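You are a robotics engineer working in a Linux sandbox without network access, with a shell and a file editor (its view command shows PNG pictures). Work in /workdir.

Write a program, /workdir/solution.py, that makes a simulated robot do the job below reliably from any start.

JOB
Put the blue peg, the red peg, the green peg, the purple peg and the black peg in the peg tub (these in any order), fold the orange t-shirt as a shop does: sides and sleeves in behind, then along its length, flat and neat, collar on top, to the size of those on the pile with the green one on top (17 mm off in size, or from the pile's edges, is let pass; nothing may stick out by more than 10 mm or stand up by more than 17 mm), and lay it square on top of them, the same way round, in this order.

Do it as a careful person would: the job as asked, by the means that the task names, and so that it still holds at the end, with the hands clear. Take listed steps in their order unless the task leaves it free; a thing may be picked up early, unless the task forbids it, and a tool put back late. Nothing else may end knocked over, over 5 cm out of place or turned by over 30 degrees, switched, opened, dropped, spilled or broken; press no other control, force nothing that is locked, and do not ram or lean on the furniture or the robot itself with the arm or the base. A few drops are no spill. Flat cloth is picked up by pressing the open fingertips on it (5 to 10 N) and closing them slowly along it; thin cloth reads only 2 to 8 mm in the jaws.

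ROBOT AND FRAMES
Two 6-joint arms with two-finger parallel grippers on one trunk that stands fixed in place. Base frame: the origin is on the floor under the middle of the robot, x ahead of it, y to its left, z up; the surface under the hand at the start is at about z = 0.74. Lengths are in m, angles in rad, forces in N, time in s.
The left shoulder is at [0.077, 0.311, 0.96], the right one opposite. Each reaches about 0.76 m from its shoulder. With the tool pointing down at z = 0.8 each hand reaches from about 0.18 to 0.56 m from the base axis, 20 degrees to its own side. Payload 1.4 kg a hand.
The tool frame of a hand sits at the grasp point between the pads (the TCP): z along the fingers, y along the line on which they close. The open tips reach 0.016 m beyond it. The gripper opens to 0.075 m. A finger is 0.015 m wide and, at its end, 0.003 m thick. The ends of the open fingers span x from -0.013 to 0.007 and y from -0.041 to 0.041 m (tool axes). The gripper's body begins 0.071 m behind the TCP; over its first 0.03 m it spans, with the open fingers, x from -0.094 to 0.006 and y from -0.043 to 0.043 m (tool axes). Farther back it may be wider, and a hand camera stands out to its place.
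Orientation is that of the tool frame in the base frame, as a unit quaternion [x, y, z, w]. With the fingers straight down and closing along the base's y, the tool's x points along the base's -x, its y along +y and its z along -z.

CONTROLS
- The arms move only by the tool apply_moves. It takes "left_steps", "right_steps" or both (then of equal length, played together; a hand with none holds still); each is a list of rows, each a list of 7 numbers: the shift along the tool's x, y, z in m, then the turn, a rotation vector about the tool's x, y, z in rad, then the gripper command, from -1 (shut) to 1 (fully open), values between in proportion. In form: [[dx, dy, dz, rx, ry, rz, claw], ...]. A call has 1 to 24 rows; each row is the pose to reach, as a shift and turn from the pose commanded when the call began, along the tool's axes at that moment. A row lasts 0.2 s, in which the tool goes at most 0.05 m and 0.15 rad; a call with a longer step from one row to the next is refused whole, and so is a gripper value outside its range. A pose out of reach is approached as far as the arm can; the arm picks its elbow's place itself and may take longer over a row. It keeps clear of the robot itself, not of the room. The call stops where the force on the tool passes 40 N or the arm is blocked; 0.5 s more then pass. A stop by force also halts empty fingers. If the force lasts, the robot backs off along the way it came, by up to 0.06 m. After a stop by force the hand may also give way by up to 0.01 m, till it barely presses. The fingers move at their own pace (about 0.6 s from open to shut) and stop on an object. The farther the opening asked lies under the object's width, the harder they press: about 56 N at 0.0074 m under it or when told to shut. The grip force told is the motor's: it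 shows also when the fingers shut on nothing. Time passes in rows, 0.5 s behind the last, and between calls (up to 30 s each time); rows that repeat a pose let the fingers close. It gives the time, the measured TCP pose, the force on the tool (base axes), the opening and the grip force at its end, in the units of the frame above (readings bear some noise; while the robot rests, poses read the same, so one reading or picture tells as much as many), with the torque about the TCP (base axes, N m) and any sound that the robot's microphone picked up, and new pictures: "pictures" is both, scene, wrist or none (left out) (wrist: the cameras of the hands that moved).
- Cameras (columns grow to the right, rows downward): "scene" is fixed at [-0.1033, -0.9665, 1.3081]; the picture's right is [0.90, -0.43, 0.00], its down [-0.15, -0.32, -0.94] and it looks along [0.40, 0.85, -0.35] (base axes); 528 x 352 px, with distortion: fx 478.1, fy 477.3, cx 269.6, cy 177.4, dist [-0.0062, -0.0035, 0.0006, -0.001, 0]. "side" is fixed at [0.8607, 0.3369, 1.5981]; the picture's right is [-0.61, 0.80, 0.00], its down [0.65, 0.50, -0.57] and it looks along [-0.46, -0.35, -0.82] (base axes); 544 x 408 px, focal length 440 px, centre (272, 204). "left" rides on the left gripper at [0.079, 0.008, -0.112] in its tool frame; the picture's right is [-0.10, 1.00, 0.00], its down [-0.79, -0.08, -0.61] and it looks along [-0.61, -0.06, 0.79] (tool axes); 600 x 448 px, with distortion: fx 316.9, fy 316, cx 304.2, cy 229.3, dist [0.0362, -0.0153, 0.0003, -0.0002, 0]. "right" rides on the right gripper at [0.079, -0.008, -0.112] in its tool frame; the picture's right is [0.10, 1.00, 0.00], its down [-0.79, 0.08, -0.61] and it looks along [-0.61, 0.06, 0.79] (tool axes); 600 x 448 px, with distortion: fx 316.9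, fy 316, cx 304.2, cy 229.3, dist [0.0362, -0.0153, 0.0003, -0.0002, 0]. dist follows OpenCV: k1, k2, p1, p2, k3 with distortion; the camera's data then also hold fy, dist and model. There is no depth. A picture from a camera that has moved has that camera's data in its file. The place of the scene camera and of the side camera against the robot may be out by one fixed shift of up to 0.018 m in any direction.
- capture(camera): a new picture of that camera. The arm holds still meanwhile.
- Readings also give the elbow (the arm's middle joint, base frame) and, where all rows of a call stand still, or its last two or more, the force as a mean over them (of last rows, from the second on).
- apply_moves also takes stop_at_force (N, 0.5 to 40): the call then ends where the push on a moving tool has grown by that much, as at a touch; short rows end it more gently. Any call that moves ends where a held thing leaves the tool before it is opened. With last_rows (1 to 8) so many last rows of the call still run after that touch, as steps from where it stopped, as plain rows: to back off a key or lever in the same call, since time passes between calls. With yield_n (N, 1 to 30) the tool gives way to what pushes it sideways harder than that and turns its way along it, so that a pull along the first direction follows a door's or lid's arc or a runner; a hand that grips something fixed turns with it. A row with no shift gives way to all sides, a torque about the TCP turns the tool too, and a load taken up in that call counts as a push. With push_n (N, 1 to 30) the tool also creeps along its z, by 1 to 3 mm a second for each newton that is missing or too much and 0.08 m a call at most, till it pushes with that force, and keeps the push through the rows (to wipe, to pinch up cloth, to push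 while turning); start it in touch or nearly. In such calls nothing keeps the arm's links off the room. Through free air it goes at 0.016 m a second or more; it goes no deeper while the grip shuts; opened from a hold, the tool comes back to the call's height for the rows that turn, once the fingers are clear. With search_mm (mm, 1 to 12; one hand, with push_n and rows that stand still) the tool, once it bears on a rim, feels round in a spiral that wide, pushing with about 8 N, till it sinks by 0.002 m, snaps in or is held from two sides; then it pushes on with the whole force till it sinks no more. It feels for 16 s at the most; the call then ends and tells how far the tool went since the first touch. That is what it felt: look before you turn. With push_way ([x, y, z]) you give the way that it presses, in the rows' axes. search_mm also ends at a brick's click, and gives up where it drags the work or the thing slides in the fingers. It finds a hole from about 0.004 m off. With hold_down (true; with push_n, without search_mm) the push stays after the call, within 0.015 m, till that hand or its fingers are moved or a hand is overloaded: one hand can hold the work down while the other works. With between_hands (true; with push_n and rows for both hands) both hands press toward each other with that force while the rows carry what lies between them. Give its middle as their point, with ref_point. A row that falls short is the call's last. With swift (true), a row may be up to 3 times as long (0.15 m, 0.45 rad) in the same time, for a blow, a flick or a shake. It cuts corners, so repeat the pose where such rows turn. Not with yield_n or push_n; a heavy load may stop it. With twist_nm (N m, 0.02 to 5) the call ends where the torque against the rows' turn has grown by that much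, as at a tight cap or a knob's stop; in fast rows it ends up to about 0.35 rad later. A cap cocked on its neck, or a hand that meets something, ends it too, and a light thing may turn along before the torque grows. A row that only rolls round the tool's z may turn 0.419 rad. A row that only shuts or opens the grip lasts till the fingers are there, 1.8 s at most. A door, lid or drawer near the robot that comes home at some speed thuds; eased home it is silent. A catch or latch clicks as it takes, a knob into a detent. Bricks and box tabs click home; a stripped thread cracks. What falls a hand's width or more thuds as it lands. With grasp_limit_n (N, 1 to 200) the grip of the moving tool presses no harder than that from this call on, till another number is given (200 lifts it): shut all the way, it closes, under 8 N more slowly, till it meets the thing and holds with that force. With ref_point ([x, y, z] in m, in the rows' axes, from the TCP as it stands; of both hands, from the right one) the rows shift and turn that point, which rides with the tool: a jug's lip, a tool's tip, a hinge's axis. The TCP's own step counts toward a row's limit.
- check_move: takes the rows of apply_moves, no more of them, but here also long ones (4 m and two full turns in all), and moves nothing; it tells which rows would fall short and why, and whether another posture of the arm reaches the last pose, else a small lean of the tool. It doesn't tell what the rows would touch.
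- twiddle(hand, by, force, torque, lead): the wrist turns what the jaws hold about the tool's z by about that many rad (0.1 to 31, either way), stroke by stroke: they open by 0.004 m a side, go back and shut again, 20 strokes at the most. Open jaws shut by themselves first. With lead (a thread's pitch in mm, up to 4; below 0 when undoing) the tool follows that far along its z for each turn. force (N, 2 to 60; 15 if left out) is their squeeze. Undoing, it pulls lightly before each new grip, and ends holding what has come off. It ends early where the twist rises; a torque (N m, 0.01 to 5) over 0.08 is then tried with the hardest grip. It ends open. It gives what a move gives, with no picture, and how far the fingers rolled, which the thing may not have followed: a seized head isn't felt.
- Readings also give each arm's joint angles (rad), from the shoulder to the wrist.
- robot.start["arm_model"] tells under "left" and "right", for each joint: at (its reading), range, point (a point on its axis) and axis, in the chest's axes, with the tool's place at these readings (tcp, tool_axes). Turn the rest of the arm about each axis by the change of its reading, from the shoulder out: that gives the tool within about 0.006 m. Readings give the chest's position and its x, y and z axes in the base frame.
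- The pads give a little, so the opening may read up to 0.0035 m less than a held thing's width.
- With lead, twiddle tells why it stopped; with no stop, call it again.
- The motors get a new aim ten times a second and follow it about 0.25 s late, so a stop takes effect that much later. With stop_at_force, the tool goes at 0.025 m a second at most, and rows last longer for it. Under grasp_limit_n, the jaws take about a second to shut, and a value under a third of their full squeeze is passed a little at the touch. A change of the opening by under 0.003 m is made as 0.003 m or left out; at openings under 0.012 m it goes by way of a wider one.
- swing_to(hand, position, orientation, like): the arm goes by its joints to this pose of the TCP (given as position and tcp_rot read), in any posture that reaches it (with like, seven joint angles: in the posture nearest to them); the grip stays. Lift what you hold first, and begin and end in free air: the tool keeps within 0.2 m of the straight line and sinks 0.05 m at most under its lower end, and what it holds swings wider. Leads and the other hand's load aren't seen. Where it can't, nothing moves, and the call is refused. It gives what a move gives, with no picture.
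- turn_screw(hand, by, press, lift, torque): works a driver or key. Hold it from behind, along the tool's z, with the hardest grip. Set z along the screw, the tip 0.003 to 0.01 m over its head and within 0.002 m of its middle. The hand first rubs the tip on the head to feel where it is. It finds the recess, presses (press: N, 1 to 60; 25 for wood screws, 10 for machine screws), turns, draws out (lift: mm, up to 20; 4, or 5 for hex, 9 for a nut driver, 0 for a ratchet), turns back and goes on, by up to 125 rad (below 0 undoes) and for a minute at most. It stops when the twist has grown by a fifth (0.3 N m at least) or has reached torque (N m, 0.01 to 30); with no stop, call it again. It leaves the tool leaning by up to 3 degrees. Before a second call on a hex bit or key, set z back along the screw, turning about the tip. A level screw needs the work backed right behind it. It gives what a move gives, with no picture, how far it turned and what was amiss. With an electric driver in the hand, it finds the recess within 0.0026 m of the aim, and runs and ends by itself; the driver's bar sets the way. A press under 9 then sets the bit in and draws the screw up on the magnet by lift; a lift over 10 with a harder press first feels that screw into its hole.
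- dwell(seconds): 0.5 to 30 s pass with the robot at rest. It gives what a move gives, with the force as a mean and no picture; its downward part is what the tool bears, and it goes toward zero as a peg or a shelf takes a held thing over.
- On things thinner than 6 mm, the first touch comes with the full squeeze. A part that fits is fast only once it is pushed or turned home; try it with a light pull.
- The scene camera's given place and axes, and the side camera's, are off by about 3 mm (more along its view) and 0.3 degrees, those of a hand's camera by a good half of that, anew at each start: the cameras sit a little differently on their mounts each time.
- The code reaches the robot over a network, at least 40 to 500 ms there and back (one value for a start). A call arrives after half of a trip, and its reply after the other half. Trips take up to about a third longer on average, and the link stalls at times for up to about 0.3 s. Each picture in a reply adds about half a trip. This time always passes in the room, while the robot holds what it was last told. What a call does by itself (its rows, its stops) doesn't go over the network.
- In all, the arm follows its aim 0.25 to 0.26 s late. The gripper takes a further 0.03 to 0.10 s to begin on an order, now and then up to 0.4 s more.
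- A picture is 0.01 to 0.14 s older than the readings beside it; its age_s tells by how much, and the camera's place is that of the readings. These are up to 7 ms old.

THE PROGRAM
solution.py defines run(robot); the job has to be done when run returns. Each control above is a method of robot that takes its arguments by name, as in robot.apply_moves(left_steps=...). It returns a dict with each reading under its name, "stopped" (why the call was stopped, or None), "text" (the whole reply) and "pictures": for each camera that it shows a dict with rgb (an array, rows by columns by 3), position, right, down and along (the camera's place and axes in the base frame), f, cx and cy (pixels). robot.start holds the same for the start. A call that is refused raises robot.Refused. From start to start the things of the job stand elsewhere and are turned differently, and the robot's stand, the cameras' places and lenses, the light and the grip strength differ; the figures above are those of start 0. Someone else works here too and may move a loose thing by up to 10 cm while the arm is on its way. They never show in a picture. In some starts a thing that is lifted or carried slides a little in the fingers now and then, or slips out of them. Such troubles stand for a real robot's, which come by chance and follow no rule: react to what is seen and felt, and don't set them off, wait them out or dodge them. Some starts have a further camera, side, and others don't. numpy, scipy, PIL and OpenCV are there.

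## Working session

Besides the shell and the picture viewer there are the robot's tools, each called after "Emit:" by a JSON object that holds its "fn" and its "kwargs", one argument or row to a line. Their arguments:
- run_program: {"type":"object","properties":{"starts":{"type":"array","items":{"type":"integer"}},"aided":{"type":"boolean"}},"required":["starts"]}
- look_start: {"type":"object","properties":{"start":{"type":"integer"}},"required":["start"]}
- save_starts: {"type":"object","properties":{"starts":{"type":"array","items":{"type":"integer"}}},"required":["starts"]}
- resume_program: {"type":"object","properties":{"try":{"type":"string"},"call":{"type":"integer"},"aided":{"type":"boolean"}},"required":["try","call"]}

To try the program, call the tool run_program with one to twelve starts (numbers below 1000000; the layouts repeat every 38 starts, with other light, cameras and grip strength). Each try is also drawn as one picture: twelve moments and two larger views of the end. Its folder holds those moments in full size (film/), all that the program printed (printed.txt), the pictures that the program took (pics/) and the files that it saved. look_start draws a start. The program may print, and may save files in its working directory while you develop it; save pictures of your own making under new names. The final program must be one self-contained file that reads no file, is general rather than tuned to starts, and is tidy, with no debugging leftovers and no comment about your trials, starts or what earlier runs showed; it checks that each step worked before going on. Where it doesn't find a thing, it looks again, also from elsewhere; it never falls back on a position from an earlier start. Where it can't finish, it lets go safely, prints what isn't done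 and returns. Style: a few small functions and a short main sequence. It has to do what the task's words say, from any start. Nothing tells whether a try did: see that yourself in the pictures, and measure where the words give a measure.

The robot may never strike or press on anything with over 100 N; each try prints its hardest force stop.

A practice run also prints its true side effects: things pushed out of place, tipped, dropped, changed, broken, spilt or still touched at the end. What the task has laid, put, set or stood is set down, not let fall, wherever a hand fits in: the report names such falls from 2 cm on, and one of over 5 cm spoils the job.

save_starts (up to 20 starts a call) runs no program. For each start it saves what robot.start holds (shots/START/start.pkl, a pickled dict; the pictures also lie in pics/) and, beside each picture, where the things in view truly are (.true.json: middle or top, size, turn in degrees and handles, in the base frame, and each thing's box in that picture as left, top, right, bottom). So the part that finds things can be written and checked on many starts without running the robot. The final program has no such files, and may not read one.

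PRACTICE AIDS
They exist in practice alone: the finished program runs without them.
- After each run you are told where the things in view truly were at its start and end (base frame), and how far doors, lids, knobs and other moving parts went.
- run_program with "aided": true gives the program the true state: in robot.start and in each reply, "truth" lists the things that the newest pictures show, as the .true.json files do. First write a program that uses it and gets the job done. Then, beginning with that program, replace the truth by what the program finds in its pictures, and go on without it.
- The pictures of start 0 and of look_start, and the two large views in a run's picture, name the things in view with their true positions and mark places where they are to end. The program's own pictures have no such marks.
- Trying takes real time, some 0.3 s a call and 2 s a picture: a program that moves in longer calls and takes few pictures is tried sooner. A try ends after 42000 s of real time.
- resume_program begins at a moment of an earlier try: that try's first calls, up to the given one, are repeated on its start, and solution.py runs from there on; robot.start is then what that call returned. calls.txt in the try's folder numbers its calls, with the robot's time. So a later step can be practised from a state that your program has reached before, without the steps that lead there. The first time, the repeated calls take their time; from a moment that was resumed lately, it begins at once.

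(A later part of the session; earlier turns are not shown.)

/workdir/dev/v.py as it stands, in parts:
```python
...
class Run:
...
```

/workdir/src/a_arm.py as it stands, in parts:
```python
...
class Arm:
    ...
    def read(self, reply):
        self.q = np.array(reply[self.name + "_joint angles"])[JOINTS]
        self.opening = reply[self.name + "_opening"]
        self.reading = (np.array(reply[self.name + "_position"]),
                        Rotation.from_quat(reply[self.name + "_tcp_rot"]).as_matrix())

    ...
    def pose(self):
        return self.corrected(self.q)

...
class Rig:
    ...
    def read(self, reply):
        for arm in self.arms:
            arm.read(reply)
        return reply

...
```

View /workdir/dev/a.png

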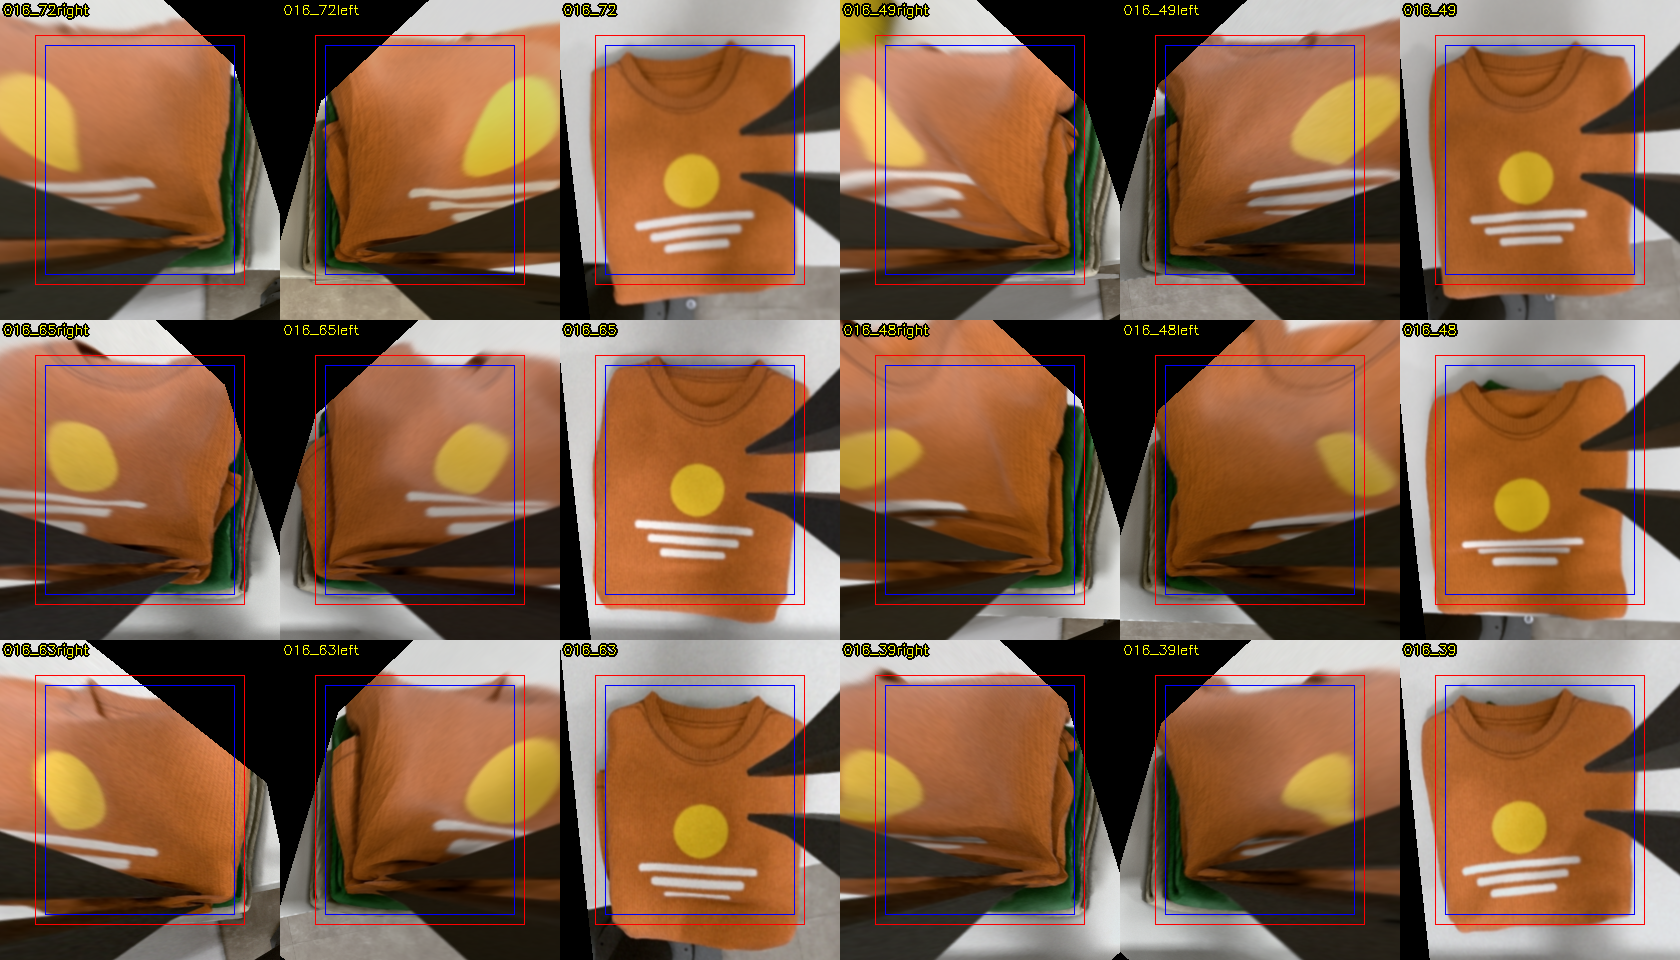

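```bash
cd /workdir; grep -H "STOPPED\|SHORT\|RETRY\|PEGS" runs/016*/dev.txt | cut -c6-170 | grep -v "could not be pinched\|an edge of"; python3 - <<'E'
exec(open('/workdir/dev/v.py').read())
r=Run('016_start39')
for i in range(136,142):
    n,kw,rep=r.log[i]; a=r.arms['right']
    if 'right_opening' in rep: a.read(rep)
    print(i+1,n,len(kw.get('right_steps',[])),a.pose()[0],rep.get('right_contact_force'),np.degrees(a.q).round(1))
E
for n in 73 71 49 72 65 38 55 62 48 63; do echo == $n; sed -n '/pegs done/,/saved strip/p' runs/016_start$n/dev.txt | grep "slide\|lag\|dragged\|corner\|shirt\|edge off" | cut -c14-140; done
```

```text
016_start38/dev.txt:[165.6| 516] SHORT 99  row 2 (row 2: the arm would meet the robot's body; short by 0.006 m and 0.0 rad)
016_start39/dev.txt:[420.6|3442] STOPPED 235 stopped in row 2 (right hand): the force on the tool passed its limit at 40 N (the reading
016_start49/dev.txt:[339.1|2369] #187 RETRY a corner of the shirt is not where it should be
016_start62/dev.txt:[161.5| 498] STOPPED 88 stopped in row 5 (left hand): the force on the tool passed its limit at 40 N (the readings
016_start63/dev.txt:[126.2| 389] STOPPED 66 stopped in row 4 (left hand): the force on the tool passed its limit at 40 N (the readings
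016_start65/dev.txt:[ 22.1|  64] SHORT 13  row 7 (row 7: the arm would meet the robot's body; short by 0.004 m and 0.0 rad)
016_start71/dev.txt:[187.7| 623] PEGS FAILED a peg is out of reach
016_start73/dev.txt:[ 91.9| 281] STOPPED 50 stopped in row 5 (left hand): the force on the tool passed its limit at 40 N (the readings
137 apply_moves 1 [ 0.534  -0.251   0.7556] [4.1, 1.4, -0.3] [ 3.7 72.5 37.2 73.7 91.3 31.3]
138 apply_moves 1 [ 0.5301 -0.252   0.7558] [3.6, 1.5, -1.8] [ 3.7 72.7 36.8 74.8 91.5 31.2]
139 apply_moves 3 [ 0.5247 -0.2516  0.7394] [0.6, 1.1, 6.9] [ 3.7 73.  40.1 71.9 91.3 31.2]
140 apply_moves 5 [ 0.5323 -0.2662  0.7389] [-0.2, 1.9, 8.0] [ 2.2 73.3 39.4 70.9 91.4 28.8]
141 apply_moves 5 [ 0.55   -0.2951  0.7249] [0.4, -0.3, 0.9] [-0.3 80.6 27.4 74.  93.5 27. ]
142 apply_moves 2 [ 0.5431 -0.2946  0.7597] [-1.8, -0.9, -1.7] [-0.2 67.  46.7 65.4 93.7 27. ]
== 73
#129 shirt [ 0.3229 -0.1923 -0.0135] [ 0.0006 -0.0004  0.0125] top 0.748
#132 slide [0. 0. 0.] edge 0.2939 room 0.0332 0.0332 far 0.0545 0.0545
#134 corner -1 [0.    0.166] line 0.089 off [-0.0013 -0.0028]
#141 corner -1 [0.3444 0.2615] line 0.097 off [-0.0192  0.0052]
#152 shirt [ 0.3127 -0.1975 -0.015 ] [-0.0102 -0.0053 -0.0016] top 0.767
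#152 slide [-0.01 -0.07  0.  ] edge 0.2939 room 0.034 0.1029 far 0.0431 0.0008
#159 lag err [1.1 3.1 1.1] tilt 0 Fz 2.4 open 0.0748 grip 0.1
#160 dragged [-0.0006 -0.0018 -0.0007] err [1.7 4.9 0.8] tilt 1 Fz 2.8 open 0.0748 grip 0.0
#166 shirt [ 0.3045 -0.2578 -0.0244] [ 0.0018  0.0098 -0.0094] top 0.761
#166 right edge off [-0.0009 -0.0043]
#168 corner 1 [0.    0.166] line 0.0896 off [0.0102 0.0019]
#177 corner 1 [0.3444 0.2615] line 0.0998 off [-0.0263 -0.0167]
#190 shirt [ 0.2957 -0.251  -0.0525] [-0.0089  0.0068 -0.0281] top 0.775
== 71
#119 shirt [ 0.3221 -0.3276 -0.0146] [-0.0013 -0.003   0.0047] top 0.748
#122 slide [0. 0. 0.] edge 0.2391 room 0.0619 0.0619 far 0.0135 0.0135
#124 corner -1 [0.    0.166] line 0.089 off [ 0.003 -0.001]
#134 corner -1 [0.3444 0.2615] line 0.097 off [-0.0118 -0.0081]
#145 shirt [ 0.3075 -0.3293 -0.0365] [-0.0146 -0.0016 -0.0219] top 0.773
#145 slide [0. 0. 0.] edge 0.2391 room 0.0679 0.0679 far -0.0171 -0.0171
#145 right edge off [0.0167 0.0005]
#147 corner 1 [0.    0.166] line 0.0781 off [ 0.0044 -0.0055]
#156 corner 1 [0.3444 0.2615] line 0.0967 off [-0.0284 -0.0214]
#169 shirt [ 0.301  -0.3254 -0.0411] [-0.0066  0.0039 -0.0047] top 0.776
== 49
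#122 shirt [ 0.3479 -0.3213 -0.076 ] [ 0.0004 -0.0028  0.0094] top 0.748
#125 slide [-0.03  0.    0.  ] edge 0.2909 room 0.0744 0.0832 far 0.028 0.0009
#132 lag err [ 9.3 -1.3  0.7] tilt 2 Fz 4.7 open 0.075 grip 0.1
#133 dragged [-0.0023  0.001  -0.0009] err [11.6 -2.3  1. ] tilt 2 Fz 5.1 open 0.075 grip 0.0
#139 shirt [ 0.3228 -0.3149 -0.0995] [ 0.0049  0.0064 -0.0234] top 0.747
#141 corner -1 [0.    0.166] line 0.089 off [ 0.0066 -0.0041]
#148 corner -1 [0.3444 0.2615] line 0.097 off [-0.0242 -0.0082]
#161 shirt [ 0.3166 -0.316  -0.0542] [-0.0061 -0.0011  0.0453] top 0.761
#161 slide [0. 0. 0.] edge 0.2909 room 0.0714 0.0714 far -0.0021 -0.0021
#161 right edge off [ 0.0117 -0.0046]
#163 corner 1 [0.    0.166] line 0.0814 off [ 0.0069 -0.0014]
#172 corner 1 [0.3444 0.2615] line 0.1 off [-0.0334 -0.015 ]
#185 shirt [ 0.308  -0.321  -0.0276] [-0.0086 -0.005   0.0266] top 0.773
#187 RETRY a corner of the shirt is not where it should be
#192 shirt [ 0.3084 -0.3222 -0.0245] [ 0.0004 -0.0011  0.0031] top 0.773
== 72
#111 shirt [ 0.3564 -0.1157 -0.0719] [0.0029 0.0006 0.0109] top 0.748
#113 slide [0. 0. 0.] edge 0.2944 room 0.0409 0.0409 far 0.1249 0.1249
#115 corner -1 [0.    0.166] line 0.089 off [ 0.0001 -0.0033]
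#122 corner -1 [0.3444 0.2615] line 0.097 off [-0.0247  0.0052]
#135 shirt [ 0.3523 -0.1239  0.0062] [-0.0041 -0.0082  0.0781] top 0.764
#135 slide [-0.04 -0.14  0.  ] edge 0.2944 room 0.0605 0.0507 far 0.1157 0.0092
#139 lag err [2.3 3.1 3.7] tilt 1 Fz 3.6 open 0.0746 grip 0.1
#140 dragged [-0.0034 -0.0017 -0.0031] err [5.7 4.8 3.3] tilt 1 Fz 4.7 open 0.0746 grip 0.1
#146 shirt [ 0.3203 -0.2653  0.0219] [ 0.008  -0.0014  0.0156] top 0.764
#146 right edge off [-0.0054 -0.0098]
#148 corner 1 [0.    0.166] line 0.0925 off [0.0058 0.0003]
#157 corner 1 [0.3444 0.2615] line 0.1033 off [-0.0203 -0.0066]
#169 shirt [ 0.3098 -0.261   0.0187] [-0.0105  0.0043 -0.0031] top 0.767
== 65
#114 shirt [ 0.1769 -0.2042  0.0107] [-0.0019 -0.001   0.0094] top 0.748
#117 slide [0.09 0.   0.  ] edge 0.1619 room 0.0195 0.0649 far -0.0728 -0.0001
#122 lag err [-5.4  4.1  2. ] tilt 29 Fz 6.1 open 0.0747 grip 0.1
#123 dragged [-0.0019 -0.0019 -0.0018] err [-3.5  6.   1.9] tilt 30 Fz 5.1 open 0.0747 grip 0.0
#129 shirt [ 0.2696 -0.1993 -0.0018] [ 0.0027  0.0048 -0.0125] top 0.748
#131 corner -1 [0.    0.166] line 0.089 off [0.0088 0.0019]
#141 corner -1 [0.3444 0.2615] line 0.097 off [-0.0427  0.0118]
#147 RETRY the shirt could not be pinched
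#152 shirt [ 0.2587 -0.1868 -0.0487] [-0.0109  0.0125 -0.0469] top 0.764
#154 corner -1 [0.3444 0.2615] line 0.097 off [0.0073 0.0015]
#166 shirt [ 0.2589 -0.188  -0.0518] [ 0.0003 -0.0011 -0.0031] top 0.765
#166 slide [0. 0. 0.] edge 0.1619 room 0.07 0.07 far 0.0037 0.0037
#166 right edge off [ 0.0035 -0.005 ]
#168 corner 1 [0.    0.166] line 0.0867 off [ 0.0043 -0.0035]
#178 corner 1 [0.3444 0.2615] line 0.1002 off [-0.0403  0.0008]
#188 shirt [ 0.2443 -0.2101  0.0325] [-0.0147 -0.0221  0.0844] top 0.772
== 38
#121 shirt [ 0.332  -0.2776  0.0068] [ 0.0025 -0.0017  0.0125] top 0.748
#124 slide [-0.02 -0.01  0.  ] edge 0.239 room 0.05 0.0632 far 0.0211 -0.0013
#130 lag err [11.7  1.6  0.3] tilt 2 Fz 4.5 open 0.075 grip 0.1
#131 dragged [-0.0015  0.0014  0.0002] err [13.2  0.2 -0.1] tilt 2 Fz 4.3 open 0.075 grip 0.0
#137 shirt [ 0.3033 -0.2777 -0.0166] [-0.0087  0.0099 -0.0234] top 0.747
#139 corner -1 [0.    0.166] line 0.089 off [ 0.0141 -0.0108]
#149 corner -1 [0.3444 0.2615] line 0.097 off [-0.0217  0.0045]
#162 shirt [ 0.2965 -0.2738 -0.051 ] [-0.0067  0.0039 -0.0344] top 0.764
#162 slide [0. 0. 0.] edge 0.239 room 0.0666 0.0666 far -0.0046 -0.0046
#162 right edge off [ 0.0099 -0.0003]
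#164 corner 1 [0.    0.166] line 0.0826 off [ 0.0048 -0.0024]
#174 corner 1 [0.3444 0.2615] line 0.0972 off [-0.033  -0.0111]
#187 shirt [ 0.2856 -0.2794 -0.0182] [-0.0109 -0.0057  0.0328] top 0.776
#189 corner 1 [0.2936 0.0962] line 0.0951 off [ 0.0474 -0.05  ]
#202 shirt [ 0.2877 -0.2779 -0.0307] [ 0.002   0.0015 -0.0125] top 0.776
#204 corner 1 [0.2634 0.09  ] line 0.0937 off [ 0.0266 -0.0583]
#217 shirt [ 0.2855 -0.2791 -0.0166] [-0.0021 -0.0012  0.0141] top 0.777
== 55
#115 shirt [ 0.3067 -0.3536  0.0677] [ 0.0026 -0.0037  0.0078] top 0.748
#118 slide [0. 0. 0.] edge 0.2917 room 0.0516 0.0516 far 0.0173 0.0173
#120 corner -1 [0.    0.166] line 0.089 off [-0.0002 -0.0037]
#129 corner -1 [0.3444 0.2615] line 0.097 off [-0.0264  0.0065]
#142 shirt [ 0.2914 -0.3577  0.0661] [-0.0152 -0.004  -0.0016] top 0.771
#142 slide [0. 0. 0.] edge 0.2917 room 0.0686 0.0686 far -0.0548 -0.0548
#142 right edge off [-0.005  -0.0052]
#144 corner 1 [0.    0.166] line 0.0923 off [ 0.0065 -0.0027]
#154 corner 1 [0.3444 0.2615] line 0.1004 off [-0.0177 -0.0059]
#167 shirt [ 0.2819 -0.3567  0.0708] [-0.0096  0.001   0.0047] top 0.770
== 62
#139 shirt [ 0.3757 -0.2485  0.0561] [ 0.0001 -0.0016  0.0094] top 0.752
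#142 slide [-0.06 -0.03  0.  ] edge 0.2927 room 0.026 0.0324 far 0.0684 0.0013
#148 lag err [ 6.   0.4 -0.4] tilt 1 Fz 2.6 open 0.075 grip 0.1
#149 dragged [-0.0031  0.0006  0.0002] err [ 9.1 -0.3 -0.1] tilt 2 Fz 3.2 open 0.075 grip 0.0
#155 shirt [ 0.3155 -0.2626  0.028 ] [-0.0002  0.0159 -0.0281] top 0.751
#157 corner -1 [0.    0.166] line 0.089 off [ 0.0107 -0.0124]
#166 corner -1 [0.3444 0.2615] line 0.097 off [-0.0175  0.0059]
#179 shirt [ 0.3067 -0.2654  0.0186] [-0.0088 -0.0028 -0.0094] top 0.764
#179 slide [0. 0. 0.] edge 0.2927 room 0.08 0.08 far 0.0027 0.0027
#179 right edge off [ 0.0092 -0.0005]
#181 corner 1 [0.    0.166] line 0.083 off [ 0.0065 -0.0015]
#191 corner 1 [0.3444 0.2615] line 0.0973 off [-0.0266 -0.0122]
#204 shirt [ 0.2995 -0.2658  0.0358] [-0.0072 -0.0004  0.0172] top 0.770
#206 corner 1 [0.2924 0.0958] line 0.0952 off [ 0.0479 -0.0498]
#219 shirt [ 0.2965 -0.268   0.0452] [-0.003  -0.0022  0.0094] top 0.767
== 48
#118 shirt [ 0.2614 -0.2534  0.0091] [ 0.0013 -0.0019  0.0109] top 0.748
#121 slide [0. 0. 0.] edge 0.2444 room 0.0198 0.0198 far -0.0306 -0.0306
#123 corner -1 [0.    0.166] line 0.089 off [-0.0001 -0.001 ]
#133 corner -1 [0.3444 0.2615] line 0.097 off [-0.0272  0.0077]
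#145 shirt [ 0.2523 -0.2525 -0.0081] [-0.0091  0.0009 -0.0172] top 0.765
#145 slide [0. 0. 0.] edge 0.2444 room 0.1148 0.1148 far -0.0371 -0.0371
#145 right edge off [ 0.0035 -0.0027]
#147 corner 1 [0.    0.166] line 0.0867 off [ 0.0041 -0.0034]
#157 corner 1 [0.3444 0.2615] line 0.0988 off [-0.0358  0.0012]
#169 shirt [ 0.2351 -0.2731  0.0685] [-0.0172 -0.0206  0.0766] top 0.778
== 63
#131 shirt [ 0.3013 -0.1869  0.0639] [0.0026 0.0022 0.0094] top 0.748
#134 slide [ 0.   -0.05  0.  ] edge 0.2863 room 0.0271 0.0329 far 0.0357 0.0082
#141 lag err [0.6 2.7 0. ] tilt 0 Fz 3.4 open 0.075 grip 0.0
#142 dragged [-0.0014 -0.0017 -0.0003] err [2.  4.3 0.4] tilt 0 Fz 4.1 open 0.075 grip 0.0
#148 shirt [ 0.2943 -0.2312  0.0718] [-0.007   0.0057  0.0078] top 0.748
#150 corner -1 [0.    0.166] line 0.089 off [ 0.0105 -0.004 ]
#159 corner -1 [0.3444 0.2615] line 0.097 off [-0.0203  0.0074]
#172 shirt [ 0.2883 -0.2279  0.0436] [-0.0059  0.0033 -0.0281] top 0.767
#172 slide [0. 0. 0.] edge 0.2863 room 0.0673 0.0673 far 0.0033 0.0033
#172 right edge off [-0.0108 -0.0093]
#174 corner 1 [0.    0.166] line 0.0961 off [ 0.0054 -0.0022]
#184 corner 1 [0.3444 0.2615] line 0.103 off [-0.0187 -0.0031]
#197 shirt [ 0.2769 -0.2354  0.0796] [-0.0114 -0.0075  0.0359] top 0.768
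```

```bash
cd /workdir; ls; wc -l src/* dev/*.py; cat build.sh; cat src/a_arm.py
```

```text
build.sh
dev
old
pics
runs
shots
solution.py
src
start0
   331 src/a_arm.py
   268 src/b_see.py
   416 src/c_cloth.py
   166 src/c_pegs.py
   335 dev/base.py
    25 dev/c1.py
    25 dev/c2.py
    31 dev/c3.py
    10 dev/c4.py
    17 dev/c5.py
    66 dev/cal.py
    13 dev/dry.py
    23 dev/e1.py
    21 dev/e2.py
    83 dev/fake.py
    30 dev/geo.py
    66 dev/harness.py
    26 dev/kin.py
    30 dev/kin0.py
    10 dev/lay.py
    31 dev/ld.py
    60 dev/lib0.py
     8 dev/m.py
    19 dev/mont.py
     6 dev/plot.py
     9 dev/r1.py
    14 dev/r2.py
     7 dev/r3.py
    24 dev/r4.py
     7 dev/r5.py
    30 dev/r6.py
    17 dev/r7.py
    16 dev/r8.py
    29 dev/r9.py
    24 dev/replay.py
    15 dev/t1.py
    35 dev/t2.py
    14 dev/t3.py
    19 dev/t4.py
    14 dev/t5.py
    14 dev/t6.py
    17 dev/t7.py
     5 dev/t8.py
    32 dev/v.py
     9 dev/v1.py
     9 dev/v2.py
     8 dev/v3.py
    21 dev/v4.py
    40 dev/x1.py
    21 dev/x2.py
    22 dev/x3.py
    15 dev/x4.py
    19 dev/x5.py
    14 dev/x6.py
    65 dev/x7.py
    29 dev/x8.py
    36 dev/x9.py
    23 dev/x_common.py
  2789 total
cat src/a_arm.py src/b_see.py src/c_pegs.py $2 dev/harness.py dev/$1.py > solution.py
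from contextlib import suppress
from functools import cached_property
from itertools import product

import cv2
import numpy as np
from scipy.optimize import least_squares
from scipy.spatial import cKDTree
from scipy.spatial.transform import Rotation

rad = np.radians
UP = np.array([0.0, 0.0, 1.0])
TABLE = 0.74
TRAVEL = 0.85                                   # fingertips at this height clear everything on the table
OPEN = 0.075
TIP = np.array([-0.003, 0.0, 0.016])            # middle of the fingertips, from the TCP
EYE = np.array([0.082, 0.0, -0.128])            # hand camera, from the fingertips
WRIST = np.array([-0.041, 0.0, -0.1823])        # where the last two axes meet, from the fingertips
HAND = np.array([EYE, [0.045, 0, -0.14], WRIST, [0, 0.055, -0.1], [0, -0.055, -0.1], [-0.08, 0.04, -0.1], [-0.08, -0.04, -0.1]])
BULK = np.array([0.028, 0.015, 0.045, 0.018, 0.018, 0.018, 0.018])     # radii of balls round the hand's points
LINKS = 0.264, 0.2522, 0.0739                   # upper arm, forearm and wrist
CROOK = 0.2402                                  # the elbow's reading when the arm is straight
JOINTS = [0, 1, 3, 4, 5, 6]                     # the readings that belong to real joints
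DEAD_BAND = rad([0.3, 1.25, 1.05, 1.25, 0.75, 1.05])   # how far friction makes each joint trail
STIFFNESS = np.array([80.0, 80.0, 80.0, 10.0, 10.0, 10.0])


class Failed(Exception):
    """A step that cannot be finished."""


# ---------------------------------------------------------------- geometry

def rot(v):
    return cv2.Rodrigues(np.asarray(v, float))[0]


def rotvec(R):
    return Rotation.from_matrix(R).as_rotvec()


def heading(a):
    return np.array([np.cos(a), np.sin(a), 0.0])


def angle(v):
    return np.arctan2(v[1], v[0])


def wrap(a, period=2 * np.pi):
    return (a + period / 2) % period - period / 2


def at(p, z):
    return np.array([p[0], p[1], z])


def blend(R0, R1, share):
    return R0 @ rot(share * rotvec(R0.T @ R1))


def pointing(yaw, tilt=0.0, side=0.0, spin=0.0):
    """Fingers down, closing across the heading yaw. Tilt swings the tips along it, side to its left,
    and spin turns the hand to the left about its fingers."""
    return rot(yaw * UP) @ rot([side, 0, 0]) @ rot([0, -tilt, 0]) @ rot(spin * UP) @ np.diag([-1.0, 1.0, -1.0])


def placed(pose, points, z=TABLE):
    """Points given in the frame of a pose (x, y, yaw), in the base frame."""
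    points = np.asarray(points, float)
    return at(pose, z) + points[..., :1] * heading(pose[2]) + points[..., 1:2] * heading(pose[2] + np.pi / 2)


def local(pose, points):
    """Base points in the frame of a pose: along its heading, and to the left of it."""
    d = np.asarray(points)[..., :2] - np.asarray(pose[:2])
    return np.stack([d @ heading(pose[2])[:2], d @ heading(pose[2] + np.pi / 2)[:2]], -1)


def box_distance(points, pose, size, top):
    """How far points are from a box that stands on the table."""
    beyond = np.c_[np.abs(local(pose, points)) - np.asarray(size) / 2, points[:, 2] - top]
    return np.linalg.norm(np.maximum(beyond, 0), axis=1)


# ---------------------------------------------------------------- arms

class Arm:
    """Kinematics and planning of one arm. Poses are those of the fingertips; planned steps wait in a queue."""

    def __init__(self, start, name, obstacles):
        model, chest = start["arm_model"][name], np.array(start["chest position"])
        self.name, self.side, self.obstacles = name, 1 if name == "left" else -1, obstacles
        self.home = np.array(model["at"])[JOINTS]
        self.limits = np.array(model["range"])[JOINTS]
        self.limits[2] = 0.3, 2.9
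        self.points = np.array(model["point"])[JOINTS] + chest
        self.axes = np.array(model["axis"])[JOINTS]
        self.axes /= np.linalg.norm(self.axes, axis=1, keepdims=True)
        self.tcp = np.array(model["tcp"]) + chest
        self.frame = Rotation.from_matrix(np.array(model["tool_axes"]).T).as_matrix()
        self.errors, self.shift = np.zeros(15), np.zeros(3)
        self.usual = self.solve(at(self.points[0] + [0.36, 0, 0], TABLE), pointing(0))
        self.white = table_colour(start["pictures"][name]["rgb"])
        self.read(start)
        self.sync()
        self.gap = OPEN

    def read(self, reply):
        self.q = np.array(reply[self.name + "_joint angles"])[JOINTS]
        self.opening = reply[self.name + "_opening"]
        self.reading = (np.array(reply[self.name + "_position"]),
                        Rotation.from_quat(reply[self.name + "_tcp_rot"]).as_matrix())

    def sync(self):
        """Plans on from where the arm is."""
        self.command, self.aim, self.wanted = self.reading, self.q, self.q
        self.trail, self.bias, self.queue = np.zeros(6), np.zeros(6), []

    def correct(self, errors):
        """Takes joint offsets (6), the camera's mount (6) and the fingertips' error in the usual posture (3)."""
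        self.errors = errors
        self.shift = self.chain(self.usual)[0] - self.chain(self.usual + errors[:6])[0] + errors[12:]

    def chain(self, q):
        """Fingertip position and orientation as the robot reckons them, and how each joint raises the tips."""
        R, t, points, axes = np.eye(3), np.zeros(3), np.empty((6, 3)), np.empty((6, 3))
        for j in range(6):
            points[j], axes[j] = R @ self.points[j] + t, R @ self.axes[j]
            turn = rot(self.axes[j] * (q[j] - self.home[j]))
            t = t + R @ (self.points[j] - turn @ self.points[j])
            R = R @ turn
        tip = R @ (self.tcp + self.frame @ TIP) + t
        return tip, R @ self.frame, axes[:, 0] * (tip - points)[:, 1] - axes[:, 1] * (tip - points)[:, 0]

    def corrected(self, q):
        tip, R, _ = self.chain(q + self.errors[:6])
        return tip + self.shift, R

    def pose(self):
        return self.corrected(self.q)

    def goal(self):
        return self.corrected(self.aim)

    def bearing(self, p):
        return angle(np.asarray(p)[:2] - self.points[0, :2])

    def span(self, p):
        return np.linalg.norm(np.asarray(p)[:2] - self.points[0, :2])

    def solve(self, p, R, margin=0.03):
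        """Joint angles for a pose, or None if it is out of reach."""
        wrist, (upper, fore, last) = p - self.shift + R @ WRIST, LINKS
        waist = self.bearing(wrist)
        R = rot(-waist * UP) @ R
        pitch, sway = np.arctan2(R[0, 2], R[2, 2]) % (2 * np.pi), -np.arcsin(R[1, 2])
        out = self.span(wrist) - self.span(self.points[1]) - last * np.sin(pitch)
        up = wrist[2] - self.points[1, 2] - last * np.cos(pitch)
        elbow = np.arccos(np.clip((out ** 2 + up ** 2 - upper ** 2 - fore ** 2) / (2 * upper * fore), -1, 1))
        shoulder = np.arctan2(out, up) - np.arctan2(fore * np.sin(elbow), upper + fore * np.cos(elbow))
        roll = angle((rot([0, pitch, 0]) @ rot([sway, 0, 0])).T @ R[:, 0])
        waist, sway, roll = np.sign(self.axes[0, 2]) * np.array([waist, sway, roll])
        q = np.array([waist, shoulder, elbow + CROOK, pitch - shoulder - elbow - CROOK, sway + np.pi / 2, roll]) - self.errors[:6]
        inside = (q > self.limits[:, 0] + margin) & (q < self.limits[:, 1] - margin)
        return q if inside.all() and elbow > 4 * margin else None

    def clear(self, p, R):
        """Whether the hand's body and camera keep off the table, the trunk and the known things."""
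        balls = p + HAND @ R.T
        gaps = [box_distance(balls, *box) for box in self.obstacles.values()]
        return (np.min([balls[:, 2] - TABLE, *gaps], 0) > BULK).all()

    def reaches(self, p, R):
        return self.solve(p, R, margin=0.08) is not None and self.clear(p, R)

    def step(self, p, R, gap=None, press=0.0):
        """Plans one step; at either end of its reach the hand leans as it needs."""
        for lean in rad(sorted(range(30, -31, -2), key=abs)):
            q = self.solve(p, rot(lean * heading(self.bearing(p) - np.pi / 2)) @ R, margin=0.05)
            if q is not None:
                self.aim = q
                return self.stay(1, gap, press)
        raise Failed(f"the place {np.round(p, 2)} is out of the {self.name} arm's reach")

    def stay(self, count=1, gap=None, press=0.0):
        self.gap = self.gap if gap is None else gap
        self.queue += [(self.aim, self.gap, press)] * count
        return self

    def line(self, p, R=None, gap=None, press=0.0, pace=0.03):
        """Plans a straight line from the last planned pose."""
        p0, R0 = self.goal()
        turn = rotvec(R0.T @ (R0 if R is None else R))
        count = int(max(np.linalg.norm(p - p0) / pace, np.linalg.norm(turn) / 0.11) - 0.01) + 1
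        for s in np.arange(1, count + 1) / count:
            self.step(p0 + s * (p - p0), R0 @ rot(s * turn), gap, press)
        return self

    def swing(self, p, R, gap=None, pace=0.04):
        """Plans a way through joint space that neither sags nor comes near the trunk."""
        q0, q1, p0 = self.aim, self.solve(p, R), self.goal()[0]
        if q1 is None:
            return self.step(p, R)
        self.bias = np.zeros(6)
        count = int(max(np.linalg.norm(p - p0), np.abs(q1 - q0).max() * 0.3) / pace) + 1
        for s in np.arange(1, count) / count:
            self.aim = q0 + s * (q1 - q0)
            tip, frame = self.goal()
            tip[2] = max(tip[2], p0[2] + s * (p[2] - p0[2]))
            places = [tip + out * heading(self.bearing(tip)) for out in np.arange(0, 0.15, 0.005)]
            places = [c for c in places if self.clear(c, frame)][:1]
            if places and self.solve(places[0], frame) is not None:
                self.aim = self.solve(places[0], frame)
            self.stay(1, gap)
        return self.step(p, R, gap)

    def above(self, p, R):
        """A place over p at travelling height, drawn back or out as far as the arm needs."""
        places = [at(p, max(p[2], TRAVEL)) + out * heading(self.bearing(p)) for out in sorted(np.arange(-0.1, 0.1, 0.01), key=abs)]
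        return next((c for c in places if self.reaches(c, R)), p)

    def trim(self):
        """Changes the joints' lead so that those that came to rest off their aim go on to it, or back."""
        error, lead = self.aim - self.q, DEAD_BAND * self.trail + self.bias
        pull = self.aim + lead - self.q
        off = np.abs(error) > rad([0.1, 0.15, 0.15, 0.3, 0.3, 0.6])
        lead = np.where(off, np.where(error * pull > 0, lead + error, -0.6 * pull), lead)
        self.trail = np.where(off, np.sign(error), self.trail)
        self.bias = np.clip(lead - DEAD_BAND * self.trail, -rad(2), rad(2))
        return self.stay()

    def order(self, q, gap, press):
        """The TCP command for a step; it leads the joints by their friction and adds the wanted downward push."""
        self.trail = np.clip(self.trail + (q - self.wanted) / rad(0.25), -1, 1)
        self.wanted = q
        lead = DEAD_BAND * self.trail + self.bias - press * self.chain(q)[2] / STIFFNESS
        tip, R, _ = self.chain(np.clip(q + lead, self.limits[:, 0] + 0.005, self.limits[:, 1] - 0.005))
        return tip - R @ TIP, R, 2 * gap / OPEN - 1


class Rig:
    """Both arms and their cameras."""

    def __init__(self, robot):
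        self.robot = robot
        self.obstacles = {"trunk": ((0, 0, 0), (0.33, 0.95), 0.85), "shoulders": ((0, 0, 0), (0.24, 0.9), 1.05)}
        self.left, self.right = self.arms = [Arm(robot.start, name, self.obstacles) for name in ("left", "right")]

    def read(self, reply):
        for arm in self.arms:
            arm.read(reply)
        return reply

    def rows(self, arms):
        """Empties the arms' queues into rows of commands, one for each arm, that are short enough to play."""
        rows = [[(*arm.command, None) for arm in arms]]
        for i in range(max(len(arm.queue) for arm in arms)):
            pairs = [(last, arm.order(*arm.queue[min(i, len(arm.queue) - 1)])) for arm, last in zip(arms, rows[-1])]
            count = 1 + int(max(max(np.linalg.norm(b[0] - a[0]) / 0.049, np.linalg.norm(rotvec(a[1].T @ b[1])) / 0.148)
                                for a, b in pairs))
            for s in np.arange(1, count + 1) / count:
                rows.append([(a[0] + s * (b[0] - a[0]), blend(a[1], b[1], s), b[2]) for a, b in pairs])
        for arm in arms:
            arm.queue = []
        return rows[1:]

    def play(self):
        """Plays what is planned for both arms together; tells whether it ran to its end."""
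        arms = [arm for arm in self.arms if arm.queue]
        rows = self.rows(arms) if arms else []
        while rows:
            part, rows, call = rows[:24], rows[24:], {}
            for k, arm in enumerate(arms):
                p0, R0 = arm.command
                call[arm.name + "_steps"] = [[*(R0.T @ (p - p0)).tolist(), *rotvec(R0.T @ R).tolist(), float(claw)]
                                             for p, R, claw in (row[k] for row in part)]
                arm.command = part[-1][k][:2]
            reply = self.read(self.robot.apply_moves(**call))
            if reply["stopped"] or "out of reach" in reply["text"]:
                self.anchor(self.arms if reply["stopped"] else arms, reply)
                return False
        return True

    def anchor(self, arms, reply):
        """After a move that fell short, makes the pose that was reached the commanded one."""
        for arm in arms:
            arm.sync()
        for arm in arms:
            with suppress(self.robot.Refused):
                self.read(self.robot.swing_to(hand=arm.name, position=reply[arm.name + "_position"],
                                              orientation=reply[arm.name + "_tcp_rot"], like=reply[arm.name + "_joint angles"]))

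    def settle(self, *arms, within=0.002):
        """Plays the plan and works off what friction has left of the way, with the hands in free air."""
        done = self.play()
        for _ in range(3):
            for arm in arms:
                if done and np.linalg.norm(arm.pose()[0] - arm.goal()[0]) > within:
                    arm.trim()
            done = done and self.play()
        return done

    def go(self, arm, p, R, gap=None):
        """Takes the hand to a pose by a way that clears the things on the table."""
        if arm.goal()[0][2] < TRAVEL - 0.01:
            arm.line(arm.above(*arm.goal()), pace=0.04)
        arm.swing(arm.above(p, R), R, gap)
        if p[2] < TRAVEL:
            arm.line(p)
        return self.play() and np.linalg.norm(arm.pose()[0] - p) < 0.03

    def park(self, arm):
        place = np.array([0.28, 0.3 if arm is self.left else -0.42, 1.0])
        if np.linalg.norm(arm.goal()[0] - place) > 0.01:
            self.go(arm, place, pointing(0, rad(5)), OPEN)

    def look(self, arm):
        return Picture(self.robot.capture(camera=arm.name)["pictures"][arm.name], arm)

    def overlook(self, arm, target, height, yaw, gap=None):
        """A picture of a place from as straight above as the arm can, the picture's down about along yaw."""
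        out = arm.bearing(target)
        ways = product(np.arange(-0.2, 0.5, 0.025), (0, 0.3, 0.6), height * np.array([1, 0.94, 0.88, 0.8]))
        for back, share, high in sorted(ways, key=lambda w: abs(w[0]) + 0.2 * w[1] - 2.5 * w[2]):
            R = rot(-np.arctan2(back, high) * heading(out + np.pi / 2)) @ pointing(yaw + share * wrap(out - yaw), rad(-22))
            p = at(target, TABLE + high) - back * heading(out) - R @ EYE
            if arm.reaches(p, R):
                self.go(arm, p, R, gap)
                break
        return self.look(arm)
```

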